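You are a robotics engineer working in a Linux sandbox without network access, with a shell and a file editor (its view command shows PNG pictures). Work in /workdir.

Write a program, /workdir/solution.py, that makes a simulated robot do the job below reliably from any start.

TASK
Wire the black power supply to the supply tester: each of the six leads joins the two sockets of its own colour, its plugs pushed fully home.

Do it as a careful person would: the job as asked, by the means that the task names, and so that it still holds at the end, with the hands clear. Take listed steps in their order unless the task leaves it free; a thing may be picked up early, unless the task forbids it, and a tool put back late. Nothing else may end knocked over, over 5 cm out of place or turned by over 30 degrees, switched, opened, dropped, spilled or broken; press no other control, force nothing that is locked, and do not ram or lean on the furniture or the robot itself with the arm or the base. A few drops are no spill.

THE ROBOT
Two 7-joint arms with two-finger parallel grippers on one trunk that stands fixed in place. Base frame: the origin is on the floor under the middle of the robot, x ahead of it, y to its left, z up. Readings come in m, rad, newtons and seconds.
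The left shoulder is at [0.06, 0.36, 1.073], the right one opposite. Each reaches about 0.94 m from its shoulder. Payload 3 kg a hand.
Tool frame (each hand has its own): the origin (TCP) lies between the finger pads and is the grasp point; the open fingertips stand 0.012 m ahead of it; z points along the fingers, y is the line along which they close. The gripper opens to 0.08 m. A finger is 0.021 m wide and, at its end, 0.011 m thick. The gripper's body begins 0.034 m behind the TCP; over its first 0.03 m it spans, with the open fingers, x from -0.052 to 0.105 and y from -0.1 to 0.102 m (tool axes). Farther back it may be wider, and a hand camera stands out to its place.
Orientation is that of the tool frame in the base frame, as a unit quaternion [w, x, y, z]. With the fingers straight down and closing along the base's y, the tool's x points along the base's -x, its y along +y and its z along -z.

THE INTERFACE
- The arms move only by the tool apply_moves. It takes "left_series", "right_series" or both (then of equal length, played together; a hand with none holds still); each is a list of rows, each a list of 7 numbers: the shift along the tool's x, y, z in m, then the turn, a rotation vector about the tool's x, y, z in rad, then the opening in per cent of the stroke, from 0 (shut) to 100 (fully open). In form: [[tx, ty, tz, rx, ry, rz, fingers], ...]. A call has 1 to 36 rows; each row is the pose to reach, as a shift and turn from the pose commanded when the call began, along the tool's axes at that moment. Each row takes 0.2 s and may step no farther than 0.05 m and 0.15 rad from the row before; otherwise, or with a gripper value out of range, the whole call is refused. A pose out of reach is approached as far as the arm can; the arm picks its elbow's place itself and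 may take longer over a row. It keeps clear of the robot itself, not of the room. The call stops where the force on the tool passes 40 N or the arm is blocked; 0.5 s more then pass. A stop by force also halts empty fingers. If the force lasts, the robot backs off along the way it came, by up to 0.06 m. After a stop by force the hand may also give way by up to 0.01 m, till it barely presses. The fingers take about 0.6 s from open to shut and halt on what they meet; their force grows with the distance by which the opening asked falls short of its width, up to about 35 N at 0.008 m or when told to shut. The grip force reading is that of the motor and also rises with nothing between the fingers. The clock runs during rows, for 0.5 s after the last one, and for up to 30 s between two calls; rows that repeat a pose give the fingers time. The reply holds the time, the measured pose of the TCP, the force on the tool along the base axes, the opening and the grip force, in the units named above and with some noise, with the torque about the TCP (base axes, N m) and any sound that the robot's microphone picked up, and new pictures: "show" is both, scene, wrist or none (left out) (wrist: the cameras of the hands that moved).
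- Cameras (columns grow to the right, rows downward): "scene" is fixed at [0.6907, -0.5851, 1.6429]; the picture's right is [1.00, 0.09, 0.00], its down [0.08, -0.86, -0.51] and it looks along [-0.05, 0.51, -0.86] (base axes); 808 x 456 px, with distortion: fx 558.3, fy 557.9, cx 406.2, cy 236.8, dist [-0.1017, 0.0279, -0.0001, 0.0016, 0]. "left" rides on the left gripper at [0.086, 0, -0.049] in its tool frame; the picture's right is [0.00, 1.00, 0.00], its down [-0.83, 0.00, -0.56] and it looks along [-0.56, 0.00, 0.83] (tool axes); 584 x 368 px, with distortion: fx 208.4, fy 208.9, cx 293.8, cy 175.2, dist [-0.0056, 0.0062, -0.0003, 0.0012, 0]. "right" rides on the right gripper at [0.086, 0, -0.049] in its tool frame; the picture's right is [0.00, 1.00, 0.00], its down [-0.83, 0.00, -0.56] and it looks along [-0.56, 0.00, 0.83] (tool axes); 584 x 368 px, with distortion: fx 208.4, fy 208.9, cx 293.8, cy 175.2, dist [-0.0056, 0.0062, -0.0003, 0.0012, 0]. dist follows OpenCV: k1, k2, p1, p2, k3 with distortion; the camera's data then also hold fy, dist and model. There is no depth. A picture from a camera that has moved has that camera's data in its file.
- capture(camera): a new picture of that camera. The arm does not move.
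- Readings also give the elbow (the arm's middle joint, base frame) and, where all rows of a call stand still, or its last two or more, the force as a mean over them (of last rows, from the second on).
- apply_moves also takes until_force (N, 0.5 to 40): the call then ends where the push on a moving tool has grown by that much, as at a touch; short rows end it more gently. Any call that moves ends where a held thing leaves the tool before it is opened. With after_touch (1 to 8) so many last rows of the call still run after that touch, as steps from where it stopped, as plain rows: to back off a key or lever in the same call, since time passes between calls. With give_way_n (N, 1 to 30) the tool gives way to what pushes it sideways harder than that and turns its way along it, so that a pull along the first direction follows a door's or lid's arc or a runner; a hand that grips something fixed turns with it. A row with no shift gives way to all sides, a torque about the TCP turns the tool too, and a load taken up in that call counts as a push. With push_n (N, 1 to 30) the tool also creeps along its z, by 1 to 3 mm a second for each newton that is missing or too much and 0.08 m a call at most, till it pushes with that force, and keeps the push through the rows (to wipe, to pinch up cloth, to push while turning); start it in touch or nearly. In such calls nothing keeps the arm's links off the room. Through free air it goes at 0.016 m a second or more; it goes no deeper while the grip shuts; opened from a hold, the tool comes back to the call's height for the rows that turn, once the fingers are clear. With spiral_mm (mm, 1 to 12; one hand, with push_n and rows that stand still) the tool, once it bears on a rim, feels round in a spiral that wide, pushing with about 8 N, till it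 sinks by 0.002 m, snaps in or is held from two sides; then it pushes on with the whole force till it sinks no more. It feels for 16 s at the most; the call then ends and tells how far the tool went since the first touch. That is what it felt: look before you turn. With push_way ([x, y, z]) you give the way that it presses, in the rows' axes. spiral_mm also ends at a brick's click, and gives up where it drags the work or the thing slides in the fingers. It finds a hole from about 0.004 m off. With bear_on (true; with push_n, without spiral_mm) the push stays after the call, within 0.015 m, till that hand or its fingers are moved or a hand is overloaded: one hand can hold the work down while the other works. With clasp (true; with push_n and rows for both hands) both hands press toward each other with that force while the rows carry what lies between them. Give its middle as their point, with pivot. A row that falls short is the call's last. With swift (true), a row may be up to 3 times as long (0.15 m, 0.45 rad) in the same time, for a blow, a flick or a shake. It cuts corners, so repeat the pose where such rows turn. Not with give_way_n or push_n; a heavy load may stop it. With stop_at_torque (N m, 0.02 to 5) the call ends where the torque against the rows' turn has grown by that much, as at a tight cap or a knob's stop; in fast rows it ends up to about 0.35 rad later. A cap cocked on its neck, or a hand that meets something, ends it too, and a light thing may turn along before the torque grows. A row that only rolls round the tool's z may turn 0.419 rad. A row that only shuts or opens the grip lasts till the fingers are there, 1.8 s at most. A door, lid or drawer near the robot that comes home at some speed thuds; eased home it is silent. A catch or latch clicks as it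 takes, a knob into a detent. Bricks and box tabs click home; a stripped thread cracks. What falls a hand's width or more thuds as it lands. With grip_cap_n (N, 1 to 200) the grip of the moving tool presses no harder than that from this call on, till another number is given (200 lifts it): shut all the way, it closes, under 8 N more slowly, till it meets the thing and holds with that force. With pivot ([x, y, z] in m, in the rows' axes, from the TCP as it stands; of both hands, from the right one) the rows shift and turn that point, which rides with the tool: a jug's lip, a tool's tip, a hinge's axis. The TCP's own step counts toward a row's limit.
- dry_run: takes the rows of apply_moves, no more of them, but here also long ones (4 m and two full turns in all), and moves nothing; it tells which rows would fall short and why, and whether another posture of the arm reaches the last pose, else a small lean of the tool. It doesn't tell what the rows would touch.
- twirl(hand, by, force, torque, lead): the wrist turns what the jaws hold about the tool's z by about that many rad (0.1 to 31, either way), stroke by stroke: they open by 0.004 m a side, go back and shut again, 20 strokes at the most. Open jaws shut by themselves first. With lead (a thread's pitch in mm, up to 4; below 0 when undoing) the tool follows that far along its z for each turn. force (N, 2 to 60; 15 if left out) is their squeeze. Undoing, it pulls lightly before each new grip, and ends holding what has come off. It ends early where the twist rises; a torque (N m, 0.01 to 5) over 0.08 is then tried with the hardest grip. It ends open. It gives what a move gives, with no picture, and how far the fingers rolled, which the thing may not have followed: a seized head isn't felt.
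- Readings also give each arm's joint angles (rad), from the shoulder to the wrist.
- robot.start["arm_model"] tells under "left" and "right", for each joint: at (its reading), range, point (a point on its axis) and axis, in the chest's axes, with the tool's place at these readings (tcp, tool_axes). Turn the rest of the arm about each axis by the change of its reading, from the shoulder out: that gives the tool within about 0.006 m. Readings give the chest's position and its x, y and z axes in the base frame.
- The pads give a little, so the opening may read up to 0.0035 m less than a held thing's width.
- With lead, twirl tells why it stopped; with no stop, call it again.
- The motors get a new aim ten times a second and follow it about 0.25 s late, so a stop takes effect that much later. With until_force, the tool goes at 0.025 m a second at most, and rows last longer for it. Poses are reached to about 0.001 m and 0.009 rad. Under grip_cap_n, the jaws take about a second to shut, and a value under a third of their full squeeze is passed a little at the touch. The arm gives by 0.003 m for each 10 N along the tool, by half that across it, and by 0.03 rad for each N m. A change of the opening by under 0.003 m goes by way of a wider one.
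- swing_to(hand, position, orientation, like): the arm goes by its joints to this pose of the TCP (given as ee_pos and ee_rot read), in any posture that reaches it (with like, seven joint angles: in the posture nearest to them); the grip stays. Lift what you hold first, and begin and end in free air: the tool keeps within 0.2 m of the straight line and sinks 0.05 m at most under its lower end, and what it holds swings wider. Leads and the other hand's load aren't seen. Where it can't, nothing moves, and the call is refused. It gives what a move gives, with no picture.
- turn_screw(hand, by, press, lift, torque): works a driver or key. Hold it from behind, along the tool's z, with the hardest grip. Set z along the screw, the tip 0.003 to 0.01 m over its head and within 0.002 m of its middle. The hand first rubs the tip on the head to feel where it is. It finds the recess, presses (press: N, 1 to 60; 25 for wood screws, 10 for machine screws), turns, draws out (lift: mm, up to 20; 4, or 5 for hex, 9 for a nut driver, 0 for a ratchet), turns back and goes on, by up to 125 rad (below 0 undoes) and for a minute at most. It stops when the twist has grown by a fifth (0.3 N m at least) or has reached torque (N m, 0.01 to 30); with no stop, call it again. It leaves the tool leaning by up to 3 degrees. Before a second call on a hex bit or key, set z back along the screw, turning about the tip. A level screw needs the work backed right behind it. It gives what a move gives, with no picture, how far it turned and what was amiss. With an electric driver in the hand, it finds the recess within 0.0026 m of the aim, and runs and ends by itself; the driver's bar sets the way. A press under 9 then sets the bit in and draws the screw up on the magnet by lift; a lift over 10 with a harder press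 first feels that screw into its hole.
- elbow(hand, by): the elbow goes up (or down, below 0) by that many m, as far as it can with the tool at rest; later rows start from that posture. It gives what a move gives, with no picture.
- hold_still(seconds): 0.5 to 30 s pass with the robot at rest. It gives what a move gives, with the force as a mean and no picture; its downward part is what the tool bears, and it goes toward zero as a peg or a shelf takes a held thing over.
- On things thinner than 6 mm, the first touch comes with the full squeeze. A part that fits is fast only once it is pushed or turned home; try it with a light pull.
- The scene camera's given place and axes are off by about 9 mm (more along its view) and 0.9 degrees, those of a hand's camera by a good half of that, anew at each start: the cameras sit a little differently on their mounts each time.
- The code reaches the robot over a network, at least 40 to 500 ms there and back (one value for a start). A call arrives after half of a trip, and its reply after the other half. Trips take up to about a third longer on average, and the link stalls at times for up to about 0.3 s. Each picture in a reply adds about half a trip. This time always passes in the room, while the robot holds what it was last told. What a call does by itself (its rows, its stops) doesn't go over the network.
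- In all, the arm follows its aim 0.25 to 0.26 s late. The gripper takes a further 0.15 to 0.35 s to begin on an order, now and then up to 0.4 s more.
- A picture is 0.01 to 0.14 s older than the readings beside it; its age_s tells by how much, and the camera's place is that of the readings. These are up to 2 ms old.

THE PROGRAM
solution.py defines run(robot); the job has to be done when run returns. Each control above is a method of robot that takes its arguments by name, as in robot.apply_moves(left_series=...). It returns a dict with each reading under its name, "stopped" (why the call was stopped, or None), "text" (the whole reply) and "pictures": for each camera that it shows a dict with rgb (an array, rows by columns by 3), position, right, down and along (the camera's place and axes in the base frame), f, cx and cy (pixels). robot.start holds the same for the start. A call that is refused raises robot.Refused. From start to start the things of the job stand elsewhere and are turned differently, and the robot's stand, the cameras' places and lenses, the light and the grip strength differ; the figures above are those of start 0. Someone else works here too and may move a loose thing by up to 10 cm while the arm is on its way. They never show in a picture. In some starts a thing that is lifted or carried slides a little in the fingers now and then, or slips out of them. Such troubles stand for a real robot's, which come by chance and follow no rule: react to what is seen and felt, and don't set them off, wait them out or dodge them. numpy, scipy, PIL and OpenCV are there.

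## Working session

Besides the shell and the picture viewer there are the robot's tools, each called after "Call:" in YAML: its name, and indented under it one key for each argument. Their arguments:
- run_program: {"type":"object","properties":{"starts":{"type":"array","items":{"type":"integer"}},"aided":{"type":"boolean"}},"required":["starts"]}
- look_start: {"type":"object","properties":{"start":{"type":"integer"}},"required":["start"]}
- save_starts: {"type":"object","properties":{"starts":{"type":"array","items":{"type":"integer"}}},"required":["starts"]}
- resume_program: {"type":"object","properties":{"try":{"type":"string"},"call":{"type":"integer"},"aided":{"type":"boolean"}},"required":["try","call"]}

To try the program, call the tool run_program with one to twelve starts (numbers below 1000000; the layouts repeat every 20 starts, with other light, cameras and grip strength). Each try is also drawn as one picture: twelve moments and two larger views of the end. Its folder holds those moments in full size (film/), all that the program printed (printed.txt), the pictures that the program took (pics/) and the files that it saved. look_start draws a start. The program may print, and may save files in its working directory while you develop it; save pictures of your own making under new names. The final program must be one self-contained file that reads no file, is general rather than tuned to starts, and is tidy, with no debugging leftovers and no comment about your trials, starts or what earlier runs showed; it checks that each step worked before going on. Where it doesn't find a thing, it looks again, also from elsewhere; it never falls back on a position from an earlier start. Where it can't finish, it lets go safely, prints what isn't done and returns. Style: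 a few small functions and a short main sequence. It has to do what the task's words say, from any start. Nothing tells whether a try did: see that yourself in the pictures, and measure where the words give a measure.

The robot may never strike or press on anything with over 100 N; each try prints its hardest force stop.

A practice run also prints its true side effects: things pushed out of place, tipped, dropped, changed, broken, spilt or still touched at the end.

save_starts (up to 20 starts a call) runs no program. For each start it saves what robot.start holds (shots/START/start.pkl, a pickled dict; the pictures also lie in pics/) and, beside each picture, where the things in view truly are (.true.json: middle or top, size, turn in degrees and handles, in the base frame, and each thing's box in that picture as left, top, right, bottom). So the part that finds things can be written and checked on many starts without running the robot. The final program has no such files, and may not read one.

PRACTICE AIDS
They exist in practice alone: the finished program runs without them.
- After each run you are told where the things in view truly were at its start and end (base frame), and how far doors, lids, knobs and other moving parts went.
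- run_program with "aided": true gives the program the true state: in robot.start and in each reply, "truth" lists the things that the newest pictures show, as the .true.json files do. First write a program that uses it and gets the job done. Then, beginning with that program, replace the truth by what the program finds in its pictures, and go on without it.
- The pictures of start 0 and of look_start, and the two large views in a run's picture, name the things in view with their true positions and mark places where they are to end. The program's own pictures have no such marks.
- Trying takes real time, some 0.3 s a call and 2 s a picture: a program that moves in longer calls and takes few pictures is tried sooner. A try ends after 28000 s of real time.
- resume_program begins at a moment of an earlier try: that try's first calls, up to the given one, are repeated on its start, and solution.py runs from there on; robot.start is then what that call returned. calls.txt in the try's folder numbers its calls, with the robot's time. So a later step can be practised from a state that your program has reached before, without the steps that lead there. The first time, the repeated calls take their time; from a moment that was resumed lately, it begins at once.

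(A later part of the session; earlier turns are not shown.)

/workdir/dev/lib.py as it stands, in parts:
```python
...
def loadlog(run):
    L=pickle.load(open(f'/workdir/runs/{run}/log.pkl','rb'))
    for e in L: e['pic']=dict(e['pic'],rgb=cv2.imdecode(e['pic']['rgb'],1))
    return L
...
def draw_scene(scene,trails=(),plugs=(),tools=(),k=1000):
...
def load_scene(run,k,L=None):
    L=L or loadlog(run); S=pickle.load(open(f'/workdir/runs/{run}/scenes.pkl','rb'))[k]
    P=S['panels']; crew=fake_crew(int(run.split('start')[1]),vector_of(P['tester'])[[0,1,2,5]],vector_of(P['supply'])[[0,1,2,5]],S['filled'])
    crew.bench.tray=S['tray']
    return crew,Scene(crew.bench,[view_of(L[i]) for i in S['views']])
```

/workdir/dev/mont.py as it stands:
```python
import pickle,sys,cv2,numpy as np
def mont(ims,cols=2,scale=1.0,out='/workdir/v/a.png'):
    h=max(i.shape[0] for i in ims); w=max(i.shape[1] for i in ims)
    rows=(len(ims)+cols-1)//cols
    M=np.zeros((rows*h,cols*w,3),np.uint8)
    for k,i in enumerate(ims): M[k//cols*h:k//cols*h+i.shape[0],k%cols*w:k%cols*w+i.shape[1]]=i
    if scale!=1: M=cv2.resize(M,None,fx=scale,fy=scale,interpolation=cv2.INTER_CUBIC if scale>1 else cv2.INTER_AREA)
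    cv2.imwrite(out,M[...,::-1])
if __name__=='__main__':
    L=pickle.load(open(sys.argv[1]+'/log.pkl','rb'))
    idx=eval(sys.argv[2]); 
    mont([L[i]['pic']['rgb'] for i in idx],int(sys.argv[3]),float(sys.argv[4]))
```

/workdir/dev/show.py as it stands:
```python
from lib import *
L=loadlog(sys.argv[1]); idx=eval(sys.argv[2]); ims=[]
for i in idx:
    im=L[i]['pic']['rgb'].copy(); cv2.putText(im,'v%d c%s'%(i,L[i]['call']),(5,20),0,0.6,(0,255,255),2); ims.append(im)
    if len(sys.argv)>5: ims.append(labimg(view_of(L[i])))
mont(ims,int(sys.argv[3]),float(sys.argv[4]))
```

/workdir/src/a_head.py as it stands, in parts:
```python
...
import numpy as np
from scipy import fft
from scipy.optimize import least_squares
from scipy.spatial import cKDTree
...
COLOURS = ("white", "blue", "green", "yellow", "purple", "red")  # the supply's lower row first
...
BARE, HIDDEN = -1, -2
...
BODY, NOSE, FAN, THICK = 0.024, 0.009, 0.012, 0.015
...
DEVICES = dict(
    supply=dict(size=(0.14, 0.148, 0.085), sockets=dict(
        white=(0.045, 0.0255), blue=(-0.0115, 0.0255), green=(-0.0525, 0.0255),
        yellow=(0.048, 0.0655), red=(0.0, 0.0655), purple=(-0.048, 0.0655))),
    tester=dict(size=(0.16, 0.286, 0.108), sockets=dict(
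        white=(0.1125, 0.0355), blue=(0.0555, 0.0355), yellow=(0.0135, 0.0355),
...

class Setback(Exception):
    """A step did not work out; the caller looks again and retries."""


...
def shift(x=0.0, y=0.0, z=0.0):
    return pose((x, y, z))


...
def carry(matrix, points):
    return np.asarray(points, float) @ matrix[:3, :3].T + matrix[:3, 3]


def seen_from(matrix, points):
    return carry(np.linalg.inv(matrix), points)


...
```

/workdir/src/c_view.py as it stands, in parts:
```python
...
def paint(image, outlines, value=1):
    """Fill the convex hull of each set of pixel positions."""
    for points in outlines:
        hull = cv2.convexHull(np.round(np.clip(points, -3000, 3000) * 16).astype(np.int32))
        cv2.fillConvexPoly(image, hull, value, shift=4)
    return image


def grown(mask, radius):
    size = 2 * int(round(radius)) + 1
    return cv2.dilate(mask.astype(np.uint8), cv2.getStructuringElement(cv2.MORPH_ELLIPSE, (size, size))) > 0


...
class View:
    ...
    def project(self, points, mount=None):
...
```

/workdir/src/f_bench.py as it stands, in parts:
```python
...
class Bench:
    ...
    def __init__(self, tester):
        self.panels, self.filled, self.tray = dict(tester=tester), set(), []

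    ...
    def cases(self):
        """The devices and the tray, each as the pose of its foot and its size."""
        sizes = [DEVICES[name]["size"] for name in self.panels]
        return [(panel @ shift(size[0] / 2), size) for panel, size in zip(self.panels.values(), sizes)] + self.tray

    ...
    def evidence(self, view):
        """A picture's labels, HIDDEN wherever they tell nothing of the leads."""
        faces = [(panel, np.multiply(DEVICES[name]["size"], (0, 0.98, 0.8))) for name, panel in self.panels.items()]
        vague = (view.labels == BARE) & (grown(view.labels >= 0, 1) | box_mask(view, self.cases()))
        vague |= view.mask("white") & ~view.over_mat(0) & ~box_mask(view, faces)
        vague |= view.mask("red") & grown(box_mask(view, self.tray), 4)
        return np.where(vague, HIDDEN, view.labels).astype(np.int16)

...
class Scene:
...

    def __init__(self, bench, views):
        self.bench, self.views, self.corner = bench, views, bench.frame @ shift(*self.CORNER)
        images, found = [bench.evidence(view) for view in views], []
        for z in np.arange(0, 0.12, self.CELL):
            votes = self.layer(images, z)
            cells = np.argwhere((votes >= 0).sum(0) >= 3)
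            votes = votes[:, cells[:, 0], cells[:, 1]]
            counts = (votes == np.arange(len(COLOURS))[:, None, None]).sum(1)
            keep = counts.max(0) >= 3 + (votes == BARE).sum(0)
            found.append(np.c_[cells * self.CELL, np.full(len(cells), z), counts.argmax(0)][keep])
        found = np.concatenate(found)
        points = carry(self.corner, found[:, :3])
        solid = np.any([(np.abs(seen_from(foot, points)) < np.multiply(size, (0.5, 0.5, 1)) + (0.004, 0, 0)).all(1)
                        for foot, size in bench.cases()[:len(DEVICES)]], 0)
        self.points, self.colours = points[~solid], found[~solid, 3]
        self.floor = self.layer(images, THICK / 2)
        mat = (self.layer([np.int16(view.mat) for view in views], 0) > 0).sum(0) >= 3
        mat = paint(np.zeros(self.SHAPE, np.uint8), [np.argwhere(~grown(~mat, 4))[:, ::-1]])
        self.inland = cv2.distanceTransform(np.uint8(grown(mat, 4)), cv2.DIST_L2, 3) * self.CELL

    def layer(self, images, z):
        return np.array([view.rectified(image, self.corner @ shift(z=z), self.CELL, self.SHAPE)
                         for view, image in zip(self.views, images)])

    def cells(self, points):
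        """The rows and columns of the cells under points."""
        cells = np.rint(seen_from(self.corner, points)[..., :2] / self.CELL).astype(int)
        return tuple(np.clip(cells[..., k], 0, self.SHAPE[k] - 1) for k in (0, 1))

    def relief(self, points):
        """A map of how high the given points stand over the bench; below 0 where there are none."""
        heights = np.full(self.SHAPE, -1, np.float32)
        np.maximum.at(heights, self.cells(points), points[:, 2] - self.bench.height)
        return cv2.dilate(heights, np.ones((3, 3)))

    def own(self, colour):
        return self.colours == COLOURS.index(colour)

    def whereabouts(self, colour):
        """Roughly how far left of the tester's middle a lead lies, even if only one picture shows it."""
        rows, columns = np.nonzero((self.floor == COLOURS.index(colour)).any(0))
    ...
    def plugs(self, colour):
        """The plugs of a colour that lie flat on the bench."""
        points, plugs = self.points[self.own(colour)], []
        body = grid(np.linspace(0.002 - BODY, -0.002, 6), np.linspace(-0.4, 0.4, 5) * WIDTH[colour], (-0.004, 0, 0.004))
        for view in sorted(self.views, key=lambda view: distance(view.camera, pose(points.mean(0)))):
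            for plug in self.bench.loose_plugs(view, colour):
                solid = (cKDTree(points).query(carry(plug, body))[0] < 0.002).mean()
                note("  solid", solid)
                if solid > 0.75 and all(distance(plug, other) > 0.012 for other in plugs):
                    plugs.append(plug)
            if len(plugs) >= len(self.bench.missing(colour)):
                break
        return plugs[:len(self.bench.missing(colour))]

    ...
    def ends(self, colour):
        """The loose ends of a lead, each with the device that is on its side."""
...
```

Call:
run_program:
  starts: [0,2,5,9]
  aided: true

```text
start 0: the program ran to its end; ended at 1369 s after 558 calls; force stops 0; side effects: psu white a on the floor; psu white b on the floor; picture: runs/009_start0/film.png
truly, at the start (base frame, m): white lead middle [0.411, 0.011, 0.744]; white plug middle [0.492, 0.112, 0.747], turned -54.0 degrees; white plug middle [0.533, 0.056, 0.747], turned -54.0 degrees; red lead middle [0.492, -0.114, 0.745]; red plug middle [0.549, -0.003, 0.747], turned -36.0 degrees; red plug middle [0.57, -0.021, 0.748], turned -29.0 degrees; blue lead middle [0.533, -0.125, 0.745]; blue plug middle [0.636, -0.053, 0.747], turned -64.0 degrees; blue plug middle [0.648, -0.089, 0.747], turned -61.0 degrees; purple lead middle [0.671, -0.201, 0.743]; purple plug middle [0.725, -0.088, 0.747], turned -36.0 degrees; purple plug middle [0.763, -0.116, 0.747], turned -36.0 degrees; yellow lead middle [0.739, -0.285, 0.743]; yellow plug middle [0.789, -0.171, 0.747], turned -34.0 degrees; yellow plug middle [0.826, -0.195, 0.747], turned -34.0 degrees; green lead middle [0.817, -0.351, 0.743]
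truly, at the end (base frame, m): white lead middle [0.106, -0.236, 0.037]; white plug middle [0.228, -0.278, 0.007], turned 86.0 degrees; white plug middle [0.228, -0.197, 0.016], turned 86.0 degrees; red lead middle [0.532, -0.125, 0.744]; red plug middle [0.515, -0.006, 0.747], turned -2.0 degrees; red plug middle [0.538, -0.001, 0.747], turned -2.0 degrees; blue lead middle [0.59, -0.109, 0.757]; blue plug middle [0.48, 0.017, 0.751], turned 32.0 degrees; blue plug middle [0.736, -0.046, 0.776], turned -44.0 degrees; purple lead middle [0.671, -0.201, 0.743]; purple plug middle [0.725, -0.088, 0.747], turned -36.0 degrees; purple plug middle [0.763, -0.116, 0.747], turned -36.0 degrees; yellow lead middle [0.739, -0.285, 0.743]; yellow plug middle [0.789, -0.171, 0.747], turned -34.0 degrees; yellow plug middle [0.826, -0.195, 0.747], turned -34.0 degrees; green lead middle [0.817, -0.351, 0.743]
Trying again: the white lead offers no hold.
Trying again: the white lead offers no hold.
Trying again: the white lead offers no hold.
Trying again: the white lead offers no hold.
Trying again: the white lead offers no hold.
Trying again: the white lead offers no hold.
Trying again: the white lead offers no hold.
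Trying again: the white lead offers no hold.
Trying again: the fingers came down on something.
Trying again: the blue lead offers no hold.
Trying again: the blue lead offers no hold.
Trying again: the fingers closed to 0.0192 m on the blue plug.
Trying again: the blue lead offers no hold.
Trying again: the blue lead offers no hold.
Trying again: the blue lead offers no hold.
Trying again: the blue lead offers no hold.
Trying again: the blue lead offers no hold.
Trying again: the blue lead offers no hold.
Trying again: the fingers came down on something.
Trying again: the fingers came down on something.
Trying again: the fingers came down on something.
Trying again: the green lead offers no hold.
Trying again: the green lead offers no hold.
Trying again: the green lead offers no hold.
Trying again: the green lead offers no hold.

start 2: the program ran to its end; ended at 3015 s after 1346 calls; force stops 0; side effects: none; picture: runs/009_start2/film.png
truly, at the start (base frame, m): white lead middle [0.428, -0.096, 0.744]; white plug middle [0.483, 0.021, 0.747], turned -41.0 degrees; white plug middle [0.536, -0.024, 0.747], turned -41.0 degrees; red lead middle [0.49, -0.178, 0.743]; red plug middle [0.57, -0.077, 0.747], turned -45.0 degrees; red plug middle [0.594, -0.116, 0.747], turned -50.0 degrees; blue lead middle [0.557, -0.24, 0.743]; blue plug middle [0.642, -0.153, 0.747], turned -55.0 degrees; blue plug middle [0.67, -0.183, 0.747], turned -55.0 degrees; purple lead middle [0.667, -0.266, 0.743]; purple plug middle [0.745, -0.169, 0.747], turned -50.0 degrees; purple plug middle [0.776, -0.205, 0.747], turned -50.0 degrees; yellow lead middle [0.679, -0.35, 0.743]; yellow plug middle [0.779, -0.271, 0.747], turned -58.0 degrees; yellow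 plug middle [0.782, -0.295, 0.747], turned -47.0 degrees; green lead middle [0.807, -0.36, 0.743]
truly, at the end (base frame, m): white lead middle [0.31, -0.135, 0.679]; white plug middle [0.457, -0.138, 0.765], turned -37.0 degrees; white plug middle [0.317, -0.097, 0.527], turned -150.0 degrees; red lead middle [0.479, -0.106, 0.811]; red plug middle [0.498, -0.166, 0.766], turned 74.0 degrees; red plug middle [0.592, 0.032, 0.808], turned -42.0 degrees; blue lead middle [0.589, -0.122, 0.756]; blue plug middle [0.602, 0.025, 0.766], turned -43.0 degrees; blue plug middle [0.734, -0.108, 0.776], turned -45.0 degrees; purple lead middle [0.681, -0.175, 0.771]; purple plug middle [0.628, -0.002, 0.806], turned -39.0 degrees; purple plug middle [0.853, -0.226, 0.776], turned -45.0 degrees; yellow lead middle [0.482, -0.287, 0.635]; yellow plug middle [0.497, -0.188, 0.75], turned 92.0 degrees; green lead middle [0.499, -0.133, 0.754]; green plug middle [0.63, -0.005, 0.766], turned 135.0 degrees
Trying again: the white lead offers no hold.
Trying again: the white lead offers no hold.
Trying again: the white lead offers no hold.
Trying again: the white lead offers no hold.
Trying again: the white lead offers no hold.
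Trying again: the white lead offers no hold.
Trying again: the white lead offers no hold.
Trying again: the blue plug does not latch in the tester.
Trying again: the fingers closed to 0.0196 m on the green plug.
Trying again: the green lead offers no hold.
Trying again: the green lead offers no hold.
Trying again: the green lead offers no hold.
Trying again: the green lead offers no hold.
Trying again: the fingers closed to 0.0144 m on the yellow plug.
Trying again: the yellow lead offers no hold.
Trying again: the yellow lead offers no hold.
Trying again: the yellow lead offers no hold.
Trying again: the yellow lead offers no hold.
Trying again: the yellow lead offers no hold.
Trying again: the yellow lead offers no hold.
Trying again: the yellow lead offers no hold.
Trying again: the yellow lead offers no hold.
Trying again: the yellow lead offers no hold.
Trying again: the fingers came down on something.
Trying again: the fingers came down on something.
Trying again: the red lead offers no hold.
Trying again: the red lead offers no hold.

start 5: the program ran to its end; ended at 4192 s after 1788 calls; force stops 2, the hardest at 40 N; side effects: none; picture: runs/009_start5/film.png
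truly, at the start (base frame, m): white lead middle [0.365, -0.036, 0.744]; white plug middle [0.451, 0.062, 0.747], turned -57.0 degrees; white plug middle [0.489, 0.004, 0.747], turned -57.0 degrees; red lead middle [0.408, -0.164, 0.743]; red plug middle [0.5, -0.079, 0.747], turned -58.0 degrees; red plug middle [0.525, -0.119, 0.747], turned -58.0 degrees; blue lead middle [0.527, -0.223, 0.743]; blue plug middle [0.59, -0.117, 0.747], turned -40.0 degrees; blue plug middle [0.621, -0.142, 0.747], turned -40.0 degrees; purple lead middle [0.591, -0.288, 0.745]; purple plug middle [0.648, -0.173, 0.747], turned -36.0 degrees; purple plug middle [0.681, -0.207, 0.747], turned -36.0 degrees; yellow lead middle [0.61, -0.353, 0.745]; yellow plug middle [0.7, -0.273, 0.748], turned -59.0 degrees; yellow plug middle [0.726, -0.301, 0.747], turned -57.0 degrees; green lead middle [0.685, -0.466, 0.743]
truly, at the end (base frame, m): white lead middle [0.329, -0.259, 0.544]; white plug middle [0.337, -0.244, 0.756], turned -143.0 degrees; red lead middle [0.438, -0.224, 0.745]; red plug middle [0.551, -0.175, 0.748], turned 109.0 degrees; red plug middle [0.56, -0.205, 0.748], turned 100.0 degrees; blue lead middle [0.383, -0.259, 0.752]; blue plug middle [0.447, -0.139, 0.748], turned 159.0 degrees; blue plug middle [0.363, -0.214, 0.748], turned 16.0 degrees; purple lead middle [0.288, -0.133, 0.69]; purple plug middle [0.382, -0.03, 0.754], turned 110.0 degrees; yellow lead middle [0.316, -0.183, 0.695]; yellow plug middle [0.437, -0.257, 0.748], turned 41.0 degrees; green lead middle [0.587, -0.181, 0.761]; green plug middle [0.558, -0.015, 0.766], turned -38.0 degrees; green plug middle [0.752, -0.199, 0.776], turned -47.0 degrees; supply tester middle [0.757, -0.094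, 0.795], turned -45.0 degrees
Trying again: the white lead offers no hold.
Trying again: the fingers came down on something.
Trying again: the fingers came down on something.
Trying again: the blue plug does not latch in the tester.
Trying again: the green lead is nowhere to be seen.
Trying again: the green lead offers no hold.
Trying again: the green lead offers no hold.
Trying again: the right arm was stopped: stopped in row 3 (right hand): the held thing left the tool; the commanded pose is now the measured one.
Trying again: the fingers closed to 0.0195 m on the green plug.
Trying again: the green plug does not latch in the tester.
Trying again: the right arm was stopped: stopped in row 1 (right hand): the force on the tool changed by as much as was asked; the commanded pose now lies on the row's line, as far along as the tool got.
Trying again: the yellow lead offers no hold.
Trying again: the yellow plug is not where it was.
Trying again: the yellow lead offers no hold.
Trying again: the fingers closed to 0.0140 m on the yellow plug.
Trying again: the fingers came down on something.
Trying again: the fingers missed the purple cable.
Trying again: the purple plug is not where it was.
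Trying again: the purple plug is not where it was.
Trying again: the fingers came down on something.
Trying again: the fingers came down on something.
Trying again: the fingers came down on something.
Trying again: the fingers came down on something.
Trying again: the fingers came down on something.
Trying again: the fingers came down on something.
Trying again: the fingers came down on something.
Trying again: the fingers came down on something.
Trying again: the fingers came down on something.
Trying again: the fingers came down on something.
Trying again: the fingers came down on something.
Trying again: the fingers came down on something.

start 9: the program ran to its end; ended at 2952 s after 1282 calls; force stops 0; side effects: psu red a on the floor; psu red b on the floor; psu purple a on the floor; psu purple b on the floor; picture: runs/009_start9/film.png
truly, at the start (base frame, m): white lead middle [0.429, -0.012, 0.744]; white plug middle [0.48, 0.106, 0.747], turned -39.0 degrees; white plug middle [0.534, 0.063, 0.747], turned -39.0 degrees; red lead middle [0.483, -0.129, 0.743]; red plug middle [0.544, -0.02, 0.747], turned -40.0 degrees; red plug middle [0.58, -0.05, 0.747], turned -40.0 degrees; blue lead middle [0.572, -0.181, 0.743]; blue plug middle [0.624, -0.069, 0.747], turned -34.0 degrees; blue plug middle [0.657, -0.091, 0.747], turned -34.0 degrees; purple lead middle [0.646, -0.195, 0.743]; purple plug middle [0.715, -0.091, 0.747], turned -44.0 degrees; purple plug middle [0.749, -0.124, 0.747], turned -44.0 degrees; yellow lead middle [0.71, -0.244, 0.743]; yellow plug middle [0.795, -0.153, 0.747], turned -53.0 degrees; yellow plug middle [0.821, -0.188, 0.747], turned -53.0 degrees; green lead middle [0.701, -0.347, 0.743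]
truly, at the end (base frame, m): white lead middle [0.378, -0.104, 0.744]; white plug middle [0.444, 0.006, 0.748], turned 161.0 degrees; white plug middle [0.401, 0.02, 0.748], turned 160.0 degrees; red lead middle [0.553, -0.5, 0.008]; red plug middle [0.525, -0.628, 0.007], turned 160.0 degrees; blue lead middle [0.625, -0.09, 0.767]; blue plug middle [0.621, 0.034, 0.748], turned -92.0 degrees; blue plug middle [0.736, -0.043, 0.776], turned -46.0 degrees; purple lead middle [0.591, -0.483, 0.005]; purple plug middle [0.615, -0.359, 0.008], turned -169.0 degrees; purple plug middle [0.522, -0.368, 0.007], turned -167.0 degrees; yellow lead middle [0.438, 0.012, 0.774]; yellow plug middle [0.36, -0.141, 0.732], turned 132.0 degrees; yellow plug middle [0.562, 0.135, 0.806], turned -44.0 degrees; green lead middle [0.66, -0.106, 0.755]; green plug middle [0.634, 0.062, 0.766], turned -38.0 degrees
Trying again: the white lead offers no hold.
Trying again: the white lead offers no hold.
Trying again: the fingers missed the white cable.
Trying again: the white lead offers no hold.
Trying again: the fingers missed the white cable.
Trying again: the fingers missed the white cable.
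Trying again: the white lead offers no hold.
Trying again: the fingers missed the white cable.
Trying again: the white lead offers no hold.
Trying again: the fingers missed the white cable.
Trying again: the fingers missed the white cable.
Trying again: the blue lead offers no hold.
Trying again: the blue lead offers no hold.
Trying again: the blue lead offers no hold.
Trying again: the yellow lead offers no hold.
Trying again: the yellow lead offers no hold.
Trying again: the yellow lead offers no hold.
Trying again: the yellow lead offers no hold.
Trying again: the yellow lead offers no hold.
Trying again: the yellow lead offers no hold.
Trying again: the yellow lead offers no hold.
Trying again: the yellow lead offers no hold.
Trying again: the yellow lead offers no hold.
Trying again: the fingers came down on something.
Trying again: the purple lead offers no hold.
Trying again: the purple lead offers no hold.
Trying again: the purple lead offers no hold.
Trying again: the fingers came down on something.
Trying again: the purple lead is nowhere to be seen.
Trying again: the purple lead is nowhere to be seen.
Trying again: the purple lead is nowhere to be seen.
Trying again: the purple lead is nowhere to be seen.
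Trying again: the purple lead is nowhere to be seen.
Trying again: the purple lead is nowhere to be seen.
Trying again: the red lead offers no hold.
Trying again: the red plug is not where it was.
Trying again: the fingers closed to 0.0258 m on the red plug.
Trying again: the fingers closed to 0.0262 m on the red plug.
Trying again: the fingers closed to 0.0256 m on the red plug.
Trying again: the red lead offers no hold.
```

```bash
cd /workdir; grep -v "\] track\|\] travel" runs/009_start0/notes.txt | sed 's/  */ /g' | cut -c1-200 | sed -n 1,60p; tail -1 runs/009_start*/notes.txt
```

```text
[18 44 v7] mount right 5 [ 0.0054 0.0058 -0.0098 0.0026 -0.0082 -0.0076] 0.1684 [array([ 0.7868, -0.0751, 0.74 , 0.8105]), array([0.6013, 0.0965, 0.74 , 0.8064])]
[31 78 v12] SURVEY 0.15 0.1 1.0 right
[31 78 v12] SCENE 0 73219
[31 78 v12] plug white 0.9074 0.8908 [-0.0661 0.2711 0.0068 0.071 -0.0698 -0.1807] err [ 1.7 -0.5 -0.2] 0 tilt 90
[31 78 v12] plug white 0.8966 0.7881 [-0.0533 0.3396 0.0069 -0.1561 -0.0964 -0.2338] err [ 2.1 -0.3 -0.1] -3 tilt 90
[31 78 v12] solid 1.0
[31 78 v12] solid 1.0
[31 78 v12] ENDS white [('tester', True, [-0.057, 0.27, 0.007], '....................................'), ('supply', True, [-0.044, 0.338, 0.007], '....................................')]
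[31 78 v12] grips 30 0.0099 [1684, 1446, 1209]
[31 78 v12] grips 35 0.0168 [1679, 1441, 1204]
[31 78 v12] grips 40 0.024 [1679, 1441, 1204]
[31 78 v12] grips 30 0.0079 [1657, 1507, 1331]
[31 78 v12] grips 35 0.0134 [1593, 1443, 1267]
[31 78 v12] grips 40 0.0183 [1519, 1369, 1193]
[31 78 v12] places 35 [0.229] [0.0272]
[45 120 v17] mount left 5 [ 0.0008 0.0057 -0.0061 0.0077 0.0052 0.0148] 0.1956 [array([ 0.7849, -0.0751, 0.7401, 0.8093]), array([0.5997, 0.0969, 0.7401, 0.8044])]
[46 132 v17] HAUL white tester 35 [-0.269 0.366 0.0105 -0. -0. 0.686 ] to [-0.1551 0.2985 1.0484] pull 0.01
[53 146 v18] apply_moves None stopped in row 8 (left hand): the force on the tool changed by as much as was asked; the commanded pose now li []
[53 146 v18] pinch 0.024 [-0.0009 0.0011 -0.0016] 0.7521 [ 1.1 -0.4 0.2]
[54 148 v18] width 0.0061
[55 166 v18] hauled True [ 0.4 -0.5 -0.5] 0.006
[71 206 v23] SURVEY 0.316 0.2 1.0 left
[71 206 v23] SCENE 1 44951
[71 206 v23] plug white 0.5091 0.25 [-0.2651 0.2971 0.0073 -0.0518 -0.0115 2.1517] err [-38.6 17.4 -16.6] 153 tilt 96
[71 206 v23] ENDS white [('tester', False, [-0.304, 0.167, 0.0], '...'), ('supply', False, [-0.237, 0.26, 0.074], '.....................')]
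[71 206 v23] SETBACK the white lead offers no hold
[83 231 v28] SURVEY 0.2647 0.2 1.0 left
[83 231 v28] SCENE 2 44891
[83 231 v28] ENDS white [('tester', False, [-0.304, 0.167, -0.0], '...'), ('supply', False, [-0.238, 0.259, 0.075], '.....................')]
[83 231 v28] places 11 [0.0808] [0.0509]
[84 238 v28] HAUL white supply 11 [-0.267 0.2346 0.0297 0.2269 -0.3768 1.0675] to [-0.12 0.312 0.3491] pull 0.01
[91 251 v29] pinch 0.024 [0.0008 0.001 0.0021] 0.7682 [ 0.2 -0.3 0.5]
[92 253 v29] width 0.006
[93 261 v29] hauled True [-0.6 -0.2 -0.3] 0.006
[94 265 v29] apply_moves None stopped in row 2 (left hand): the force on the tool changed by as much as was asked; the commanded pose now li []
[108 289 v34] SURVEY 0.266 0.2 1.0 left
[108 289 v34] SCENE 3 46607
[108 289 v34] plug white 0.5005 0.4935 [-0.3294 0.1272 0.0076 0.006 0.0423 -1.4727] err [ 91.1 -219.7 -16.4] -15 tilt 102
[108 289 v34] plug white 0.5846 0.3805 [-0.1586 0.3285 0.0076 -0.0066 0.0022 0.5001] err [-37.1 11.1 -16.4] 98 tilt 102
[108 289 v34] plug white 0.6779 0.4831 [-0.1527 0.3251 0.0073 -0.0226 -0.0176 0.4659] err [-31.8 15.4 -16.6] 96 tilt 102
[108 289 v34] solid 0.4111
[108 289 v34] ENDS white [('tester', False, [-0.169, 0.281, 0.07], '...........................'), ('supply', False, [-0.165, 0.286, 0.067], '..........................')]
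[108 289 v34] places 23 [0.1411] [0.0204]
[109 306 v34] HAUL white supply 23 [-0.2841 0.2495 0.0128 -0. -0. 0.1746] to [-0.072 0.3 0.3491] pull 0.01
[115 319 v35] pinch 0.024 [ 0.0017 -0.0005 -0.0002] 0.753 [-0.4 0.1 -1.4]
[116 321 v35] width 0.006
[117 333 v35] hauled True [ 0.2 -0.4 0.2] 0.006
[118 342 v35] apply_moves None stopped in row 5 (left hand): the force on the tool changed by as much as was asked; the commanded pose now li []
[132 367 v40] SURVEY 0.178 0.2 1.0 left
[132 367 v40] SCENE 4 46878
[132 367 v40] plug white 0.5902 0.4286 [-0.0975 0.2449 0.0075 -0.0157 0.0154 -0.0276] err [ 5.5 13.3 -17.5] 83 tilt 104
[132 367 v40] plug white 0.6228 0.3729 [-0.1041 0.2805 0.0075 -0.0026 0.0019 0.3872] err [-30.6 10.2 -17.5] 107 tilt 104
[132 367 v40] plug white 0.6334 0.4087 [-0.095 0.2727 0.0075 0.0383 -0.1409 0.1351] err [-21.9 18.5 -17.5] 92 tilt 104
[132 367 v40] plug white 0.5005 0.1478 [-0.3259 0.0767 0.0075 -0.0438 -0.0336 -1.8885] err [ 150.5 -230.6 -17.4] -24 tilt 104
[132 367 v40] ENDS white [('tester', False, [-0.294, 0.239, 0.006], '....................................'), ('supply', False, [-0.092, 0.263, 0.007], '...........................')]
[132 367 v40] places 7 [0.1523] [0.052]
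[133 376 v40] HAUL white tester 7 [-0.2383 0.2449 0.0105 -0. -0. 0.0848] to [-0.24 0.288 0. ] pull 0.01
[140 390 v41] apply_moves None stopped in row 8 (left hand): the force on the tool changed by as much as was asked; the commanded pose now li []
[140 390 v41] pinch 0.024 [-0.0002 0.0012 -0.0015] 0.7521 [ 0. 0.1 -0.4]
[141 392 v41] width 0.0058tail: option used in invalid context -- 1
```

View /workdir/runs/009_start0/film.png

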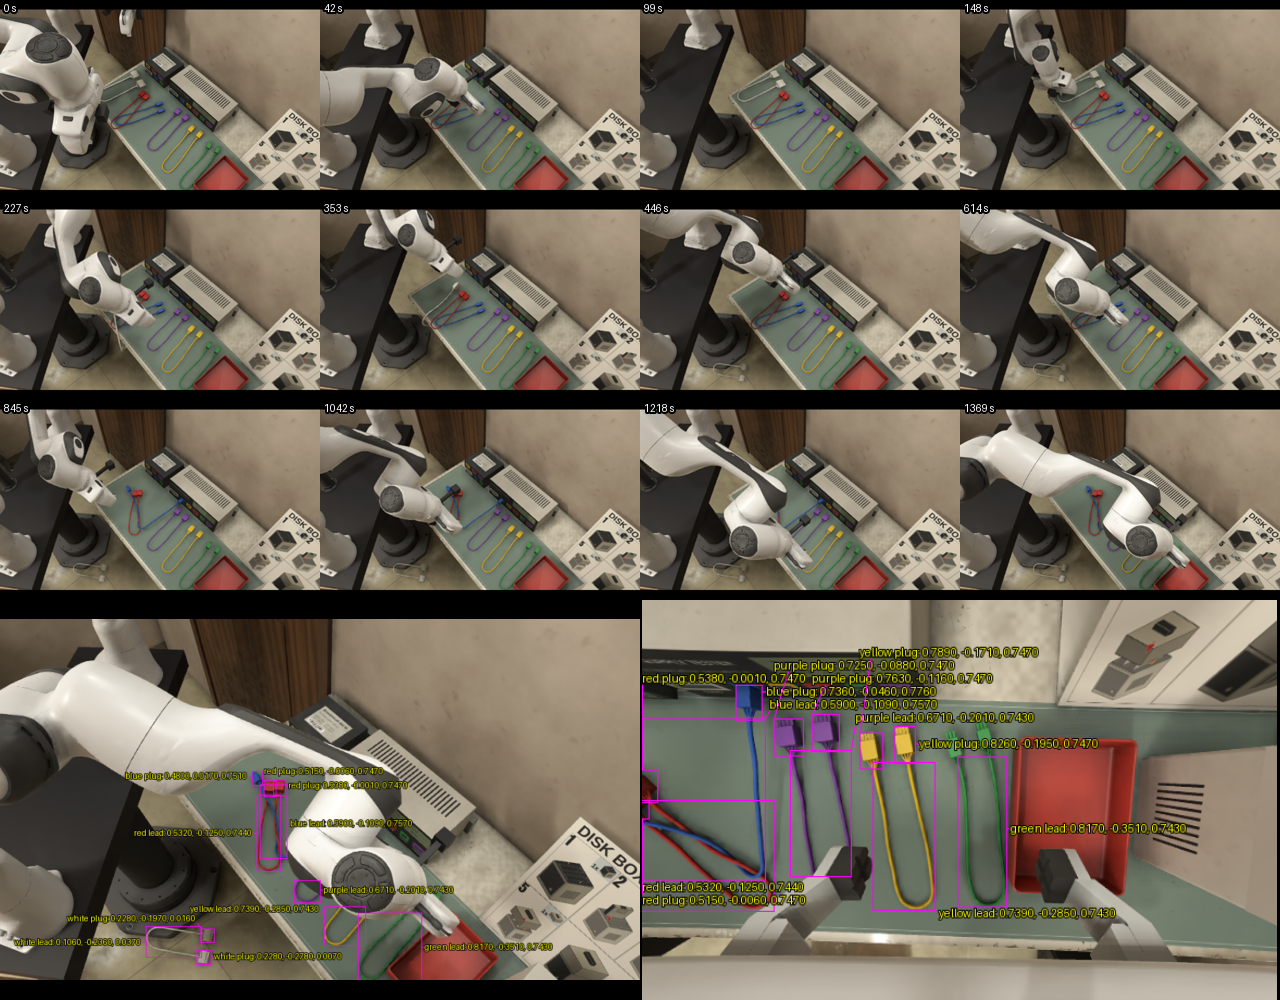

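```bash
cd /workdir/dev; cat > sc.py <<'EOF'
from lib import *
import lib
lib.note=lambda *a: None
run=sys.argv[1]; L=loadlog(run); ims=[]
for k in eval(sys.argv[2]):
    crew,scene=load_scene(run,k,L)
    trails=[];plugs=[]
    for c in sys.argv[3:]:
        try: ends=scene.ends(c)
        except Setback: ends=[]
        trails+=[e.trail for e in ends]; plugs+=[(c,e.plug) for e in ends if e.plug is not None]
    a=draw_scene(scene,trails,plugs)[60:,:720]
    v=scene.views
    b=np.vstack([v[2].picture['rgb'],np.hstack([cv2.resize(v[j].picture['rgb'],(292,184),interpolation=cv2.INTER_AREA) for j in (1,4)])])[:550]
    im=np.hstack([a,b]); cv2.putText(im,'s%d v%d'%(k,pickle.load(open(f'/workdir/runs/{run}/scenes.pkl','rb'))[k]['views'][0]),(5,20),0,0.6,(0,255,255),2); ims.append(im)
mont(ims,1,1.0)
EOF
python3 sc.py 009_start0 "[0]" white && cp ../v/a.png ../v/b.png && python3 show.py 009_start0 "[8,9,10,11,12]" 4 0.6 lab
```

```text
(no output)
```

View /workdir/v/b.png

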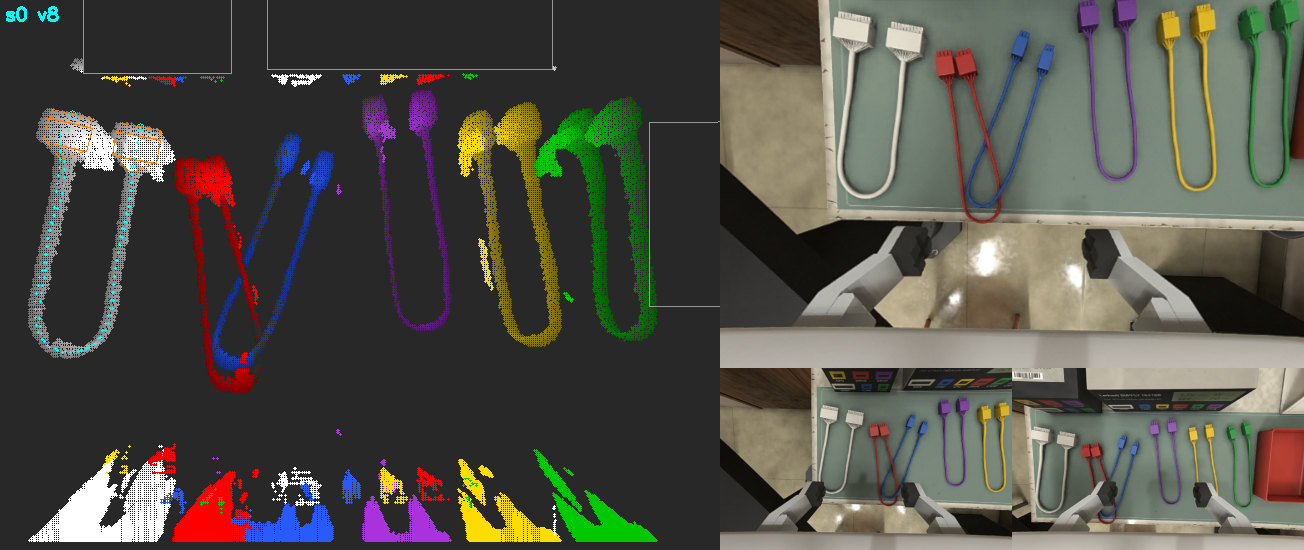

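View /workdir/v/a.png

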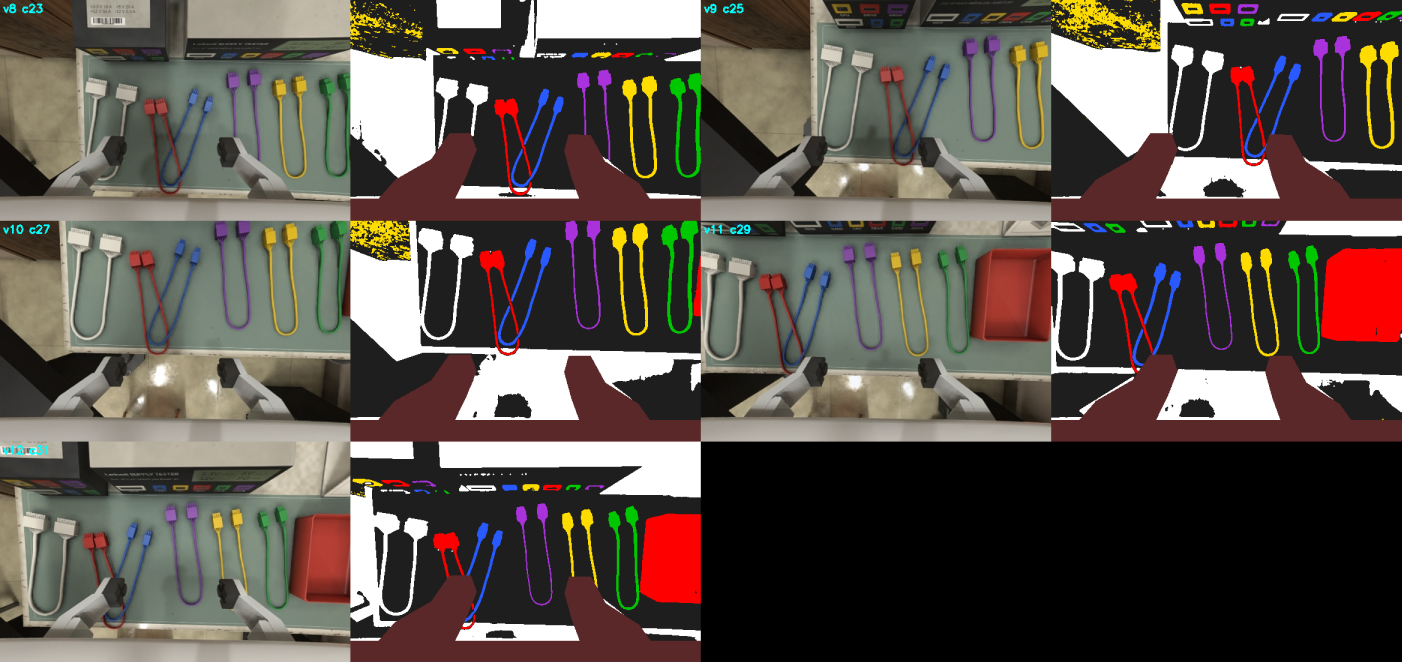

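```bash
cd /workdir; python3 - <<'EOF'
p='src/f_bench.py'; s=open(p).read()
a=s.index("    def __init__(self, bench, views):\n        self.bench, self.views, self.corner"); b=s.index("    def layer(")
s=s[:a]+'''    def __init__(self, bench, views):
        self.bench, self.views, self.corner = bench, views, bench.frame @ shift(*self.CORNER)
        images = [bench.evidence(view) for view in views]
        hull, colours = self.carve(images)
        best = self.likeliest(hull, colours, images)
        self.hull, self.points, self.colours = hull, hull[best], colours[best]
        self.floor = self.layer(images, THICK / 2)
        mat = (self.layer([np.int16(view.mat) for view in views], 0) > 0).sum(0) >= 3
        mat = paint(np.zeros(self.SHAPE, np.uint8), [np.argwhere(~grown(~mat, 4))[:, ::-1]])
        self.inland = cv2.distanceTransform(np.uint8(grown(mat, 4)), cv2.DIST_L2, 3) * self.CELL

    def carve(self, images):
        """All points outside the devices that enough pictures show in one colour, and those colours."""
        found = []
        for z in np.arange(0, 0.12, self.CELL):
            votes = self.layer(images, z)
            cells = np.argwhere((votes >= 0).sum(0) >= 3)
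            votes = votes[:, cells[:, 0], cells[:, 1]]
            counts = (votes == np.arange(len(COLOURS))[:, None, None]).sum(1)
            keep = counts.max(0) >= 3 + (votes == BARE).sum(0)
            found.append(np.c_[cells * self.CELL, np.full(len(cells), z), counts.argmax(0)][keep])
        found = np.concatenate(found)
        points = carry(self.corner, found[:, :3])
        solid = np.any([(np.abs(seen_from(foot, points)) < np.multiply(size, (0.5, 0.5, 1)) + (0.004, 0, 0)).all(1)
                        for foot, size in self.bench.cases()[:len(DEVICES)]], 0)
        return points[~solid], found[~solid, 3].astype(int)

    def likeliest(self, points, colours, images):
        """Which points are, in two pictures at least, the best explanation of their pixel."""
        spots, score = [view.project(points) for view in self.views], 0
        for view, image, pixels in zip(self.views, images, spots):
            unknown = 0.5 * (~grown(image == BARE, 1) | (view.labels == HIDDEN))
            cores = np.float32([np.where(image == k, 1.0, unknown) for k in range(len(COLOURS))])
            cores = ndimage.gaussian_filter(cores, (0, 1.2, 1.2))
            score += ndimage.map_coordinates(cores, (colours, *pixels.T[::-1]), order=1, cval=0.5) / len(images)
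        score -= LAM * np.abs(points[:, 2] - self.bench.height - 0.008)
        wins = 0
        for image, pixels in zip(images, spots):
            at = tuple(np.clip(np.rint(pixels).astype(int), 0, np.array(image.shape[::-1]) - 1).T[::-1])
            own, best = image[at] == colours, np.zeros(image.shape, np.float32)
            np.maximum.at(best, at, score * own)
            wins += own & (score > cv2.dilate(best, np.ones((2, 2)))[at] - EPS)
        return wins >= 2

'''+s[b:]
s=s.replace("cKDTree(points).query(carry(plug, body))[0] < 0.002).mean()","cKDTree(self.hull).query(carry(plug, body))[0] < 0.002).mean()")
open(p,'w').write(s)
p='src/a_head.py'; s=open(p).read()
s=s.replace("from scipy import fft\n","from scipy import fft, ndimage\n").replace("\n\nclass Setback","LAM, EPS = 5, 0.01\n\n\nclass Setback")
open(p,'w').write(s)
EOF
cd dev; time python3 sc.py 009_start0 "[0]" white
```

```text
real	0m7.037s
user	0m5.949s
sys	0m1.603s
```

View /workdir/v/a.png

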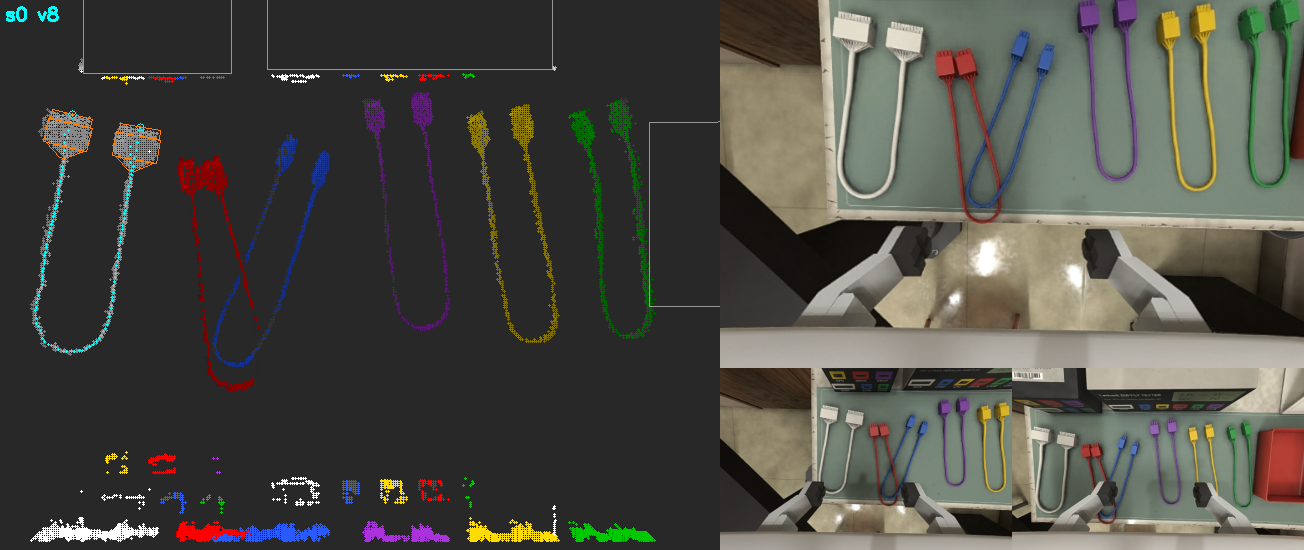

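```bash
cd /workdir; for r in 2; do grep "SCENE\|HAUL\|PICK\|pushed\|SETBACK\|GONE\|pop\|thud\|cpu" runs/009_start$r/notes.txt | grep -v "offers no hold" | awk '/SCENE/{s=$5; next}{print "s" s, $0}' | sed 's/  */ /g' | cut -c1-150; done
```

```text
s0 [26 58 v12] HAUL white tester 31 [-0.3075 0.264 0.0124 -0.1356 -0.1793 -1.2903] to [-0.12 0.3 0.6981] pull 0.01
s3 [98 239 v33] HAUL white supply 29 [-0.2803 0.1387 0.0124 0.0052 -0.2094 0.0498] to [-0.12 0.312 0.6981] pull 0.0189
s6 [154 379 v49] HAUL white tester 28 [-0.2865 0.1663 0.0124 0.0011 -0.2094 0.01 ] to [-0.084 0.18 -0. ] pull 0.026
s9 [210 488 v65] HAUL white tester 31 [-0.3034 0.1677 0.0124 -0.0237 -0.2085 -0.2251] to [-0.18 0.312 1.0472] pull 0.01
s11 [254 600 v76] HAUL white supply 19 [-0.2656 0.1123 0.019 -0.0818 -0.4135 -0.3847] to [-0.096 0.276 0.3491] pull 0.01
s12 [282 661 v82] PICK blue supply [-0.1104 0.101 -0.1378] 30 0.03
s12 [298 704 v84] pushed True [ 0.0163 -0.0003 0.0001 0.0136 0.0432 -0.0051] [-0.8 0. -0.3]
s13 [314 731 v89] PICK blue tester [-0.1197 0.0376 -1.1034] 30 0.03
s13 [330 780 v91] pushed False [-0.0022 -0.0004 0.0112 -0.0206 0.0358 0.0008] [-6.5 -4.7 4.6]
s13 [339 817 v92] pushed False [-0.0003 -0.003 -0.0049 -0.0203 0.0021 -0.0016] [-5.5 -6.4 0.2]
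s13 [345 834 v92] SETBACK the blue plug does not latch in the tester
s14 [366 867 v97] PICK blue tester [-0.1196 0.0467 -1.1329] 30 0.03
s14 [382 902 v99] pushed True [-0.003 -0.001 -0. -0.0005 0.0234 -0.0009] [-1. -0.9 -0.5]
s15 [400 943 v104] HAUL green supply 22 [-0.1604 -0.1487 0.0124 -0.0312 -0.2079 -0.2967] to [-0.12 -0.156 -0.3491] pull 0.0412
s16 [428 1012 v110] HAUL green supply 17 [-0.2259 -0.1194 0.0247 -0.0727 -0.4146 -0.3419] to [-0.168 -0.216 -0.6981] pull 0.01
s17 [456 1076 v116] HAUL green supply 8 [-0.1858 -0.153 0.0139 -0.1062 -0.4098 -0.4996] to [-0.24 -0.252 -0.6981] pull 0.01
s18 [482 1128 v122] PICK green supply [-0.2033 -0.1994 -0.4163] 30 0.03
s18 [498 1182 v124] pushed True [-0.0013 -0.0006 -0.0023 0.0038 0.0173 -0.0123] [-0.4 -2. -0.9]
s19 [514 1206 v129] HAUL green tester 9 [-0.2027 -0.002 0.0185 0.2615 -0.3626 1.2302] to [-0.156 -0.156 -1.0472] pull 0.01
s20 [538 1255 v135] HAUL green tester 7 [-0.319 0.0043 0.0124 0.0613 -0.2034 0.5836] to [-0.24 0.156 0.3491] pull 0.01
s21 [565 1309 v141] PICK green tester [-0.2103 0.0485 -2.754 ] 30 0.03
s21 [575 1325 v142] SETBACK the fingers closed to 0.0196 m on the green plug
s22 [592 1363 v147] HAUL green tester 19 [-0.1587 0.1394 0.0429 -0.0481 -0.2057 -0.4575] to [-0.228 0.096 -1.0472] pull 0.01
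s27 [685 1578 v173] HAUL yellow supply 30 [-0.2938 -0.0232 0.0124 0.1426 -0.176 1.3564] to [-0.156 0.324 1.0472] pull 0.01
s28 [714 1658 v179] HAUL yellow tester 10 [-0.2795 0.1698 0.0176 -0.1147 -0.4083 -0.5397] to [-0.24 0. -0.6981] pull 0.049
s29 [742 1720 v185] PICK yellow tester [-0.2583 -0.0114 -0.7133] 30 0.034
s29 [752 1737 v186] SETBACK the fingers closed to 0.0144 m on the yellow plug
s39 [905 2035 v236] HAUL purple supply 29 [-0.2162 0.1214 0.0137 0.0489 -0.417 0.2299] to [-0.072 -0.108 0. ] pull 0.01
s40 [927 2096 v242] HAUL purple supply 8 [-0.166 -0.0093 0.0124 0.0753 -0.2003 0.7167] to [-0.084 -0.072 0.3491] pull 0.01
s40 [934 2107 v243] SETBACK the fingers came down on something
s41 [947 2129 v248] HAUL purple supply 10 [-0.1784 -0.0206 0.0124 0.0743 -0.2006 0.7072] to [-0.168 0.06 0.6981] pull 0.01
s42 [971 2173 v254] PICK purple supply [-0.1656 0.0654 0.7696] 30 0.037
s42 [987 2212 v256] pushed False [ 0.0021 -0.0019 0.0009 -0.0096 0.012 -0.0086] [ 0.3 -0.3 -0.8]
s42 [996 2233 v257] pushed True [ 0.005 -0.0004 0.0002 -0.0059 0.0319 -0.0012] [-3.6 -1. -0.3]
s43 [1014 2263 v262] PICK purple tester [-0.1307 -0.0065 -0.7183] 30 0.037
s43 [1028 2302 v264] pushed True [-0.0016 -0.0015 0.0006 0.0163 0.017 -0.0069] [ 4.2 1.6 -0.6]
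s44 [1046 2345 v269] HAUL red supply 22 [-0.2203 0.2527 0.0124 -0.0493 -0.2056 -0.4689] to [-0.072 0.3 0. ] pull 0.1603
s45 [1071 2415 v275] HAUL red tester 16 [-0.2425 0.2665 0.0137 0.3916 -0.288 1.8423] to [-0.108 0.3 -0.3491] pull 0.01
s45 [1078 2427 v276] SETBACK the fingers came down on something
s46 [1091 2455 v281] HAUL red tester 21 [-0.2678 0.2899 0.0137 -0.157 -0.399 -0.7387] to [-0.132 0.324 0.3491] pull 0.01
s47 [1115 2509 v287] HAUL red tester 13 [-0.2117 0.2662 0.0306 -0.0404 -0.2068 -0.3842] to [-0.144 0.288 -0.3491] pull 0.0648
s48 [1139 2558 v293] HAUL red tester 15 [-0.2737 0.3278 0.0124 -0.0891 -0.1966 -0.8479] to [-0.204 0.012 -0.6981] pull 0.0648
s49 [1167 2634 v299] HAUL red tester 15 [-0.2687 0.0545 0.0292 0.1249 -0.4063 0.5878] to [-0.204 0.324 0.6981] pull 0.0189
s50 [1191 2692 v305] HAUL red tester 32 [-0.3286 0.1748 0.0137 -0.0163 -0.4187 -0.0765] to [-0.156 -0.108 -1.0472] pull 0.01
s51 [1224 2769 v311] PICK red supply [-0.2849 0.0864 0.7157] 30 0.037
s51 [1240 2811 v313] pushed True [ 0.0007 -0.0005 0.0004 -0.0067 0.0212 0.0007] [-1.2 0.1 -1.4]
s52 [1258 2841 v318] HAUL red tester 17 [-0.2975 0.1619 0.0499 0.0195 -0.2088 0.1852] to [-0.204 -0.024 -1.3963] pull 0.01
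s53 [1286 2904 v324] HAUL red tester 22 [-0.196 0.0922 0.0804 -0.0139 -0.2091 -0.1322] to [-0.24 0.048 -1.3963] pull 0.01
s56 [1346 3015 v340] cpu 574.8247
```

```bash
cd /workdir/dev; python3 sc.py 009_start2 "[21,29,52]" green yellow red
```

```text
(no output)
```

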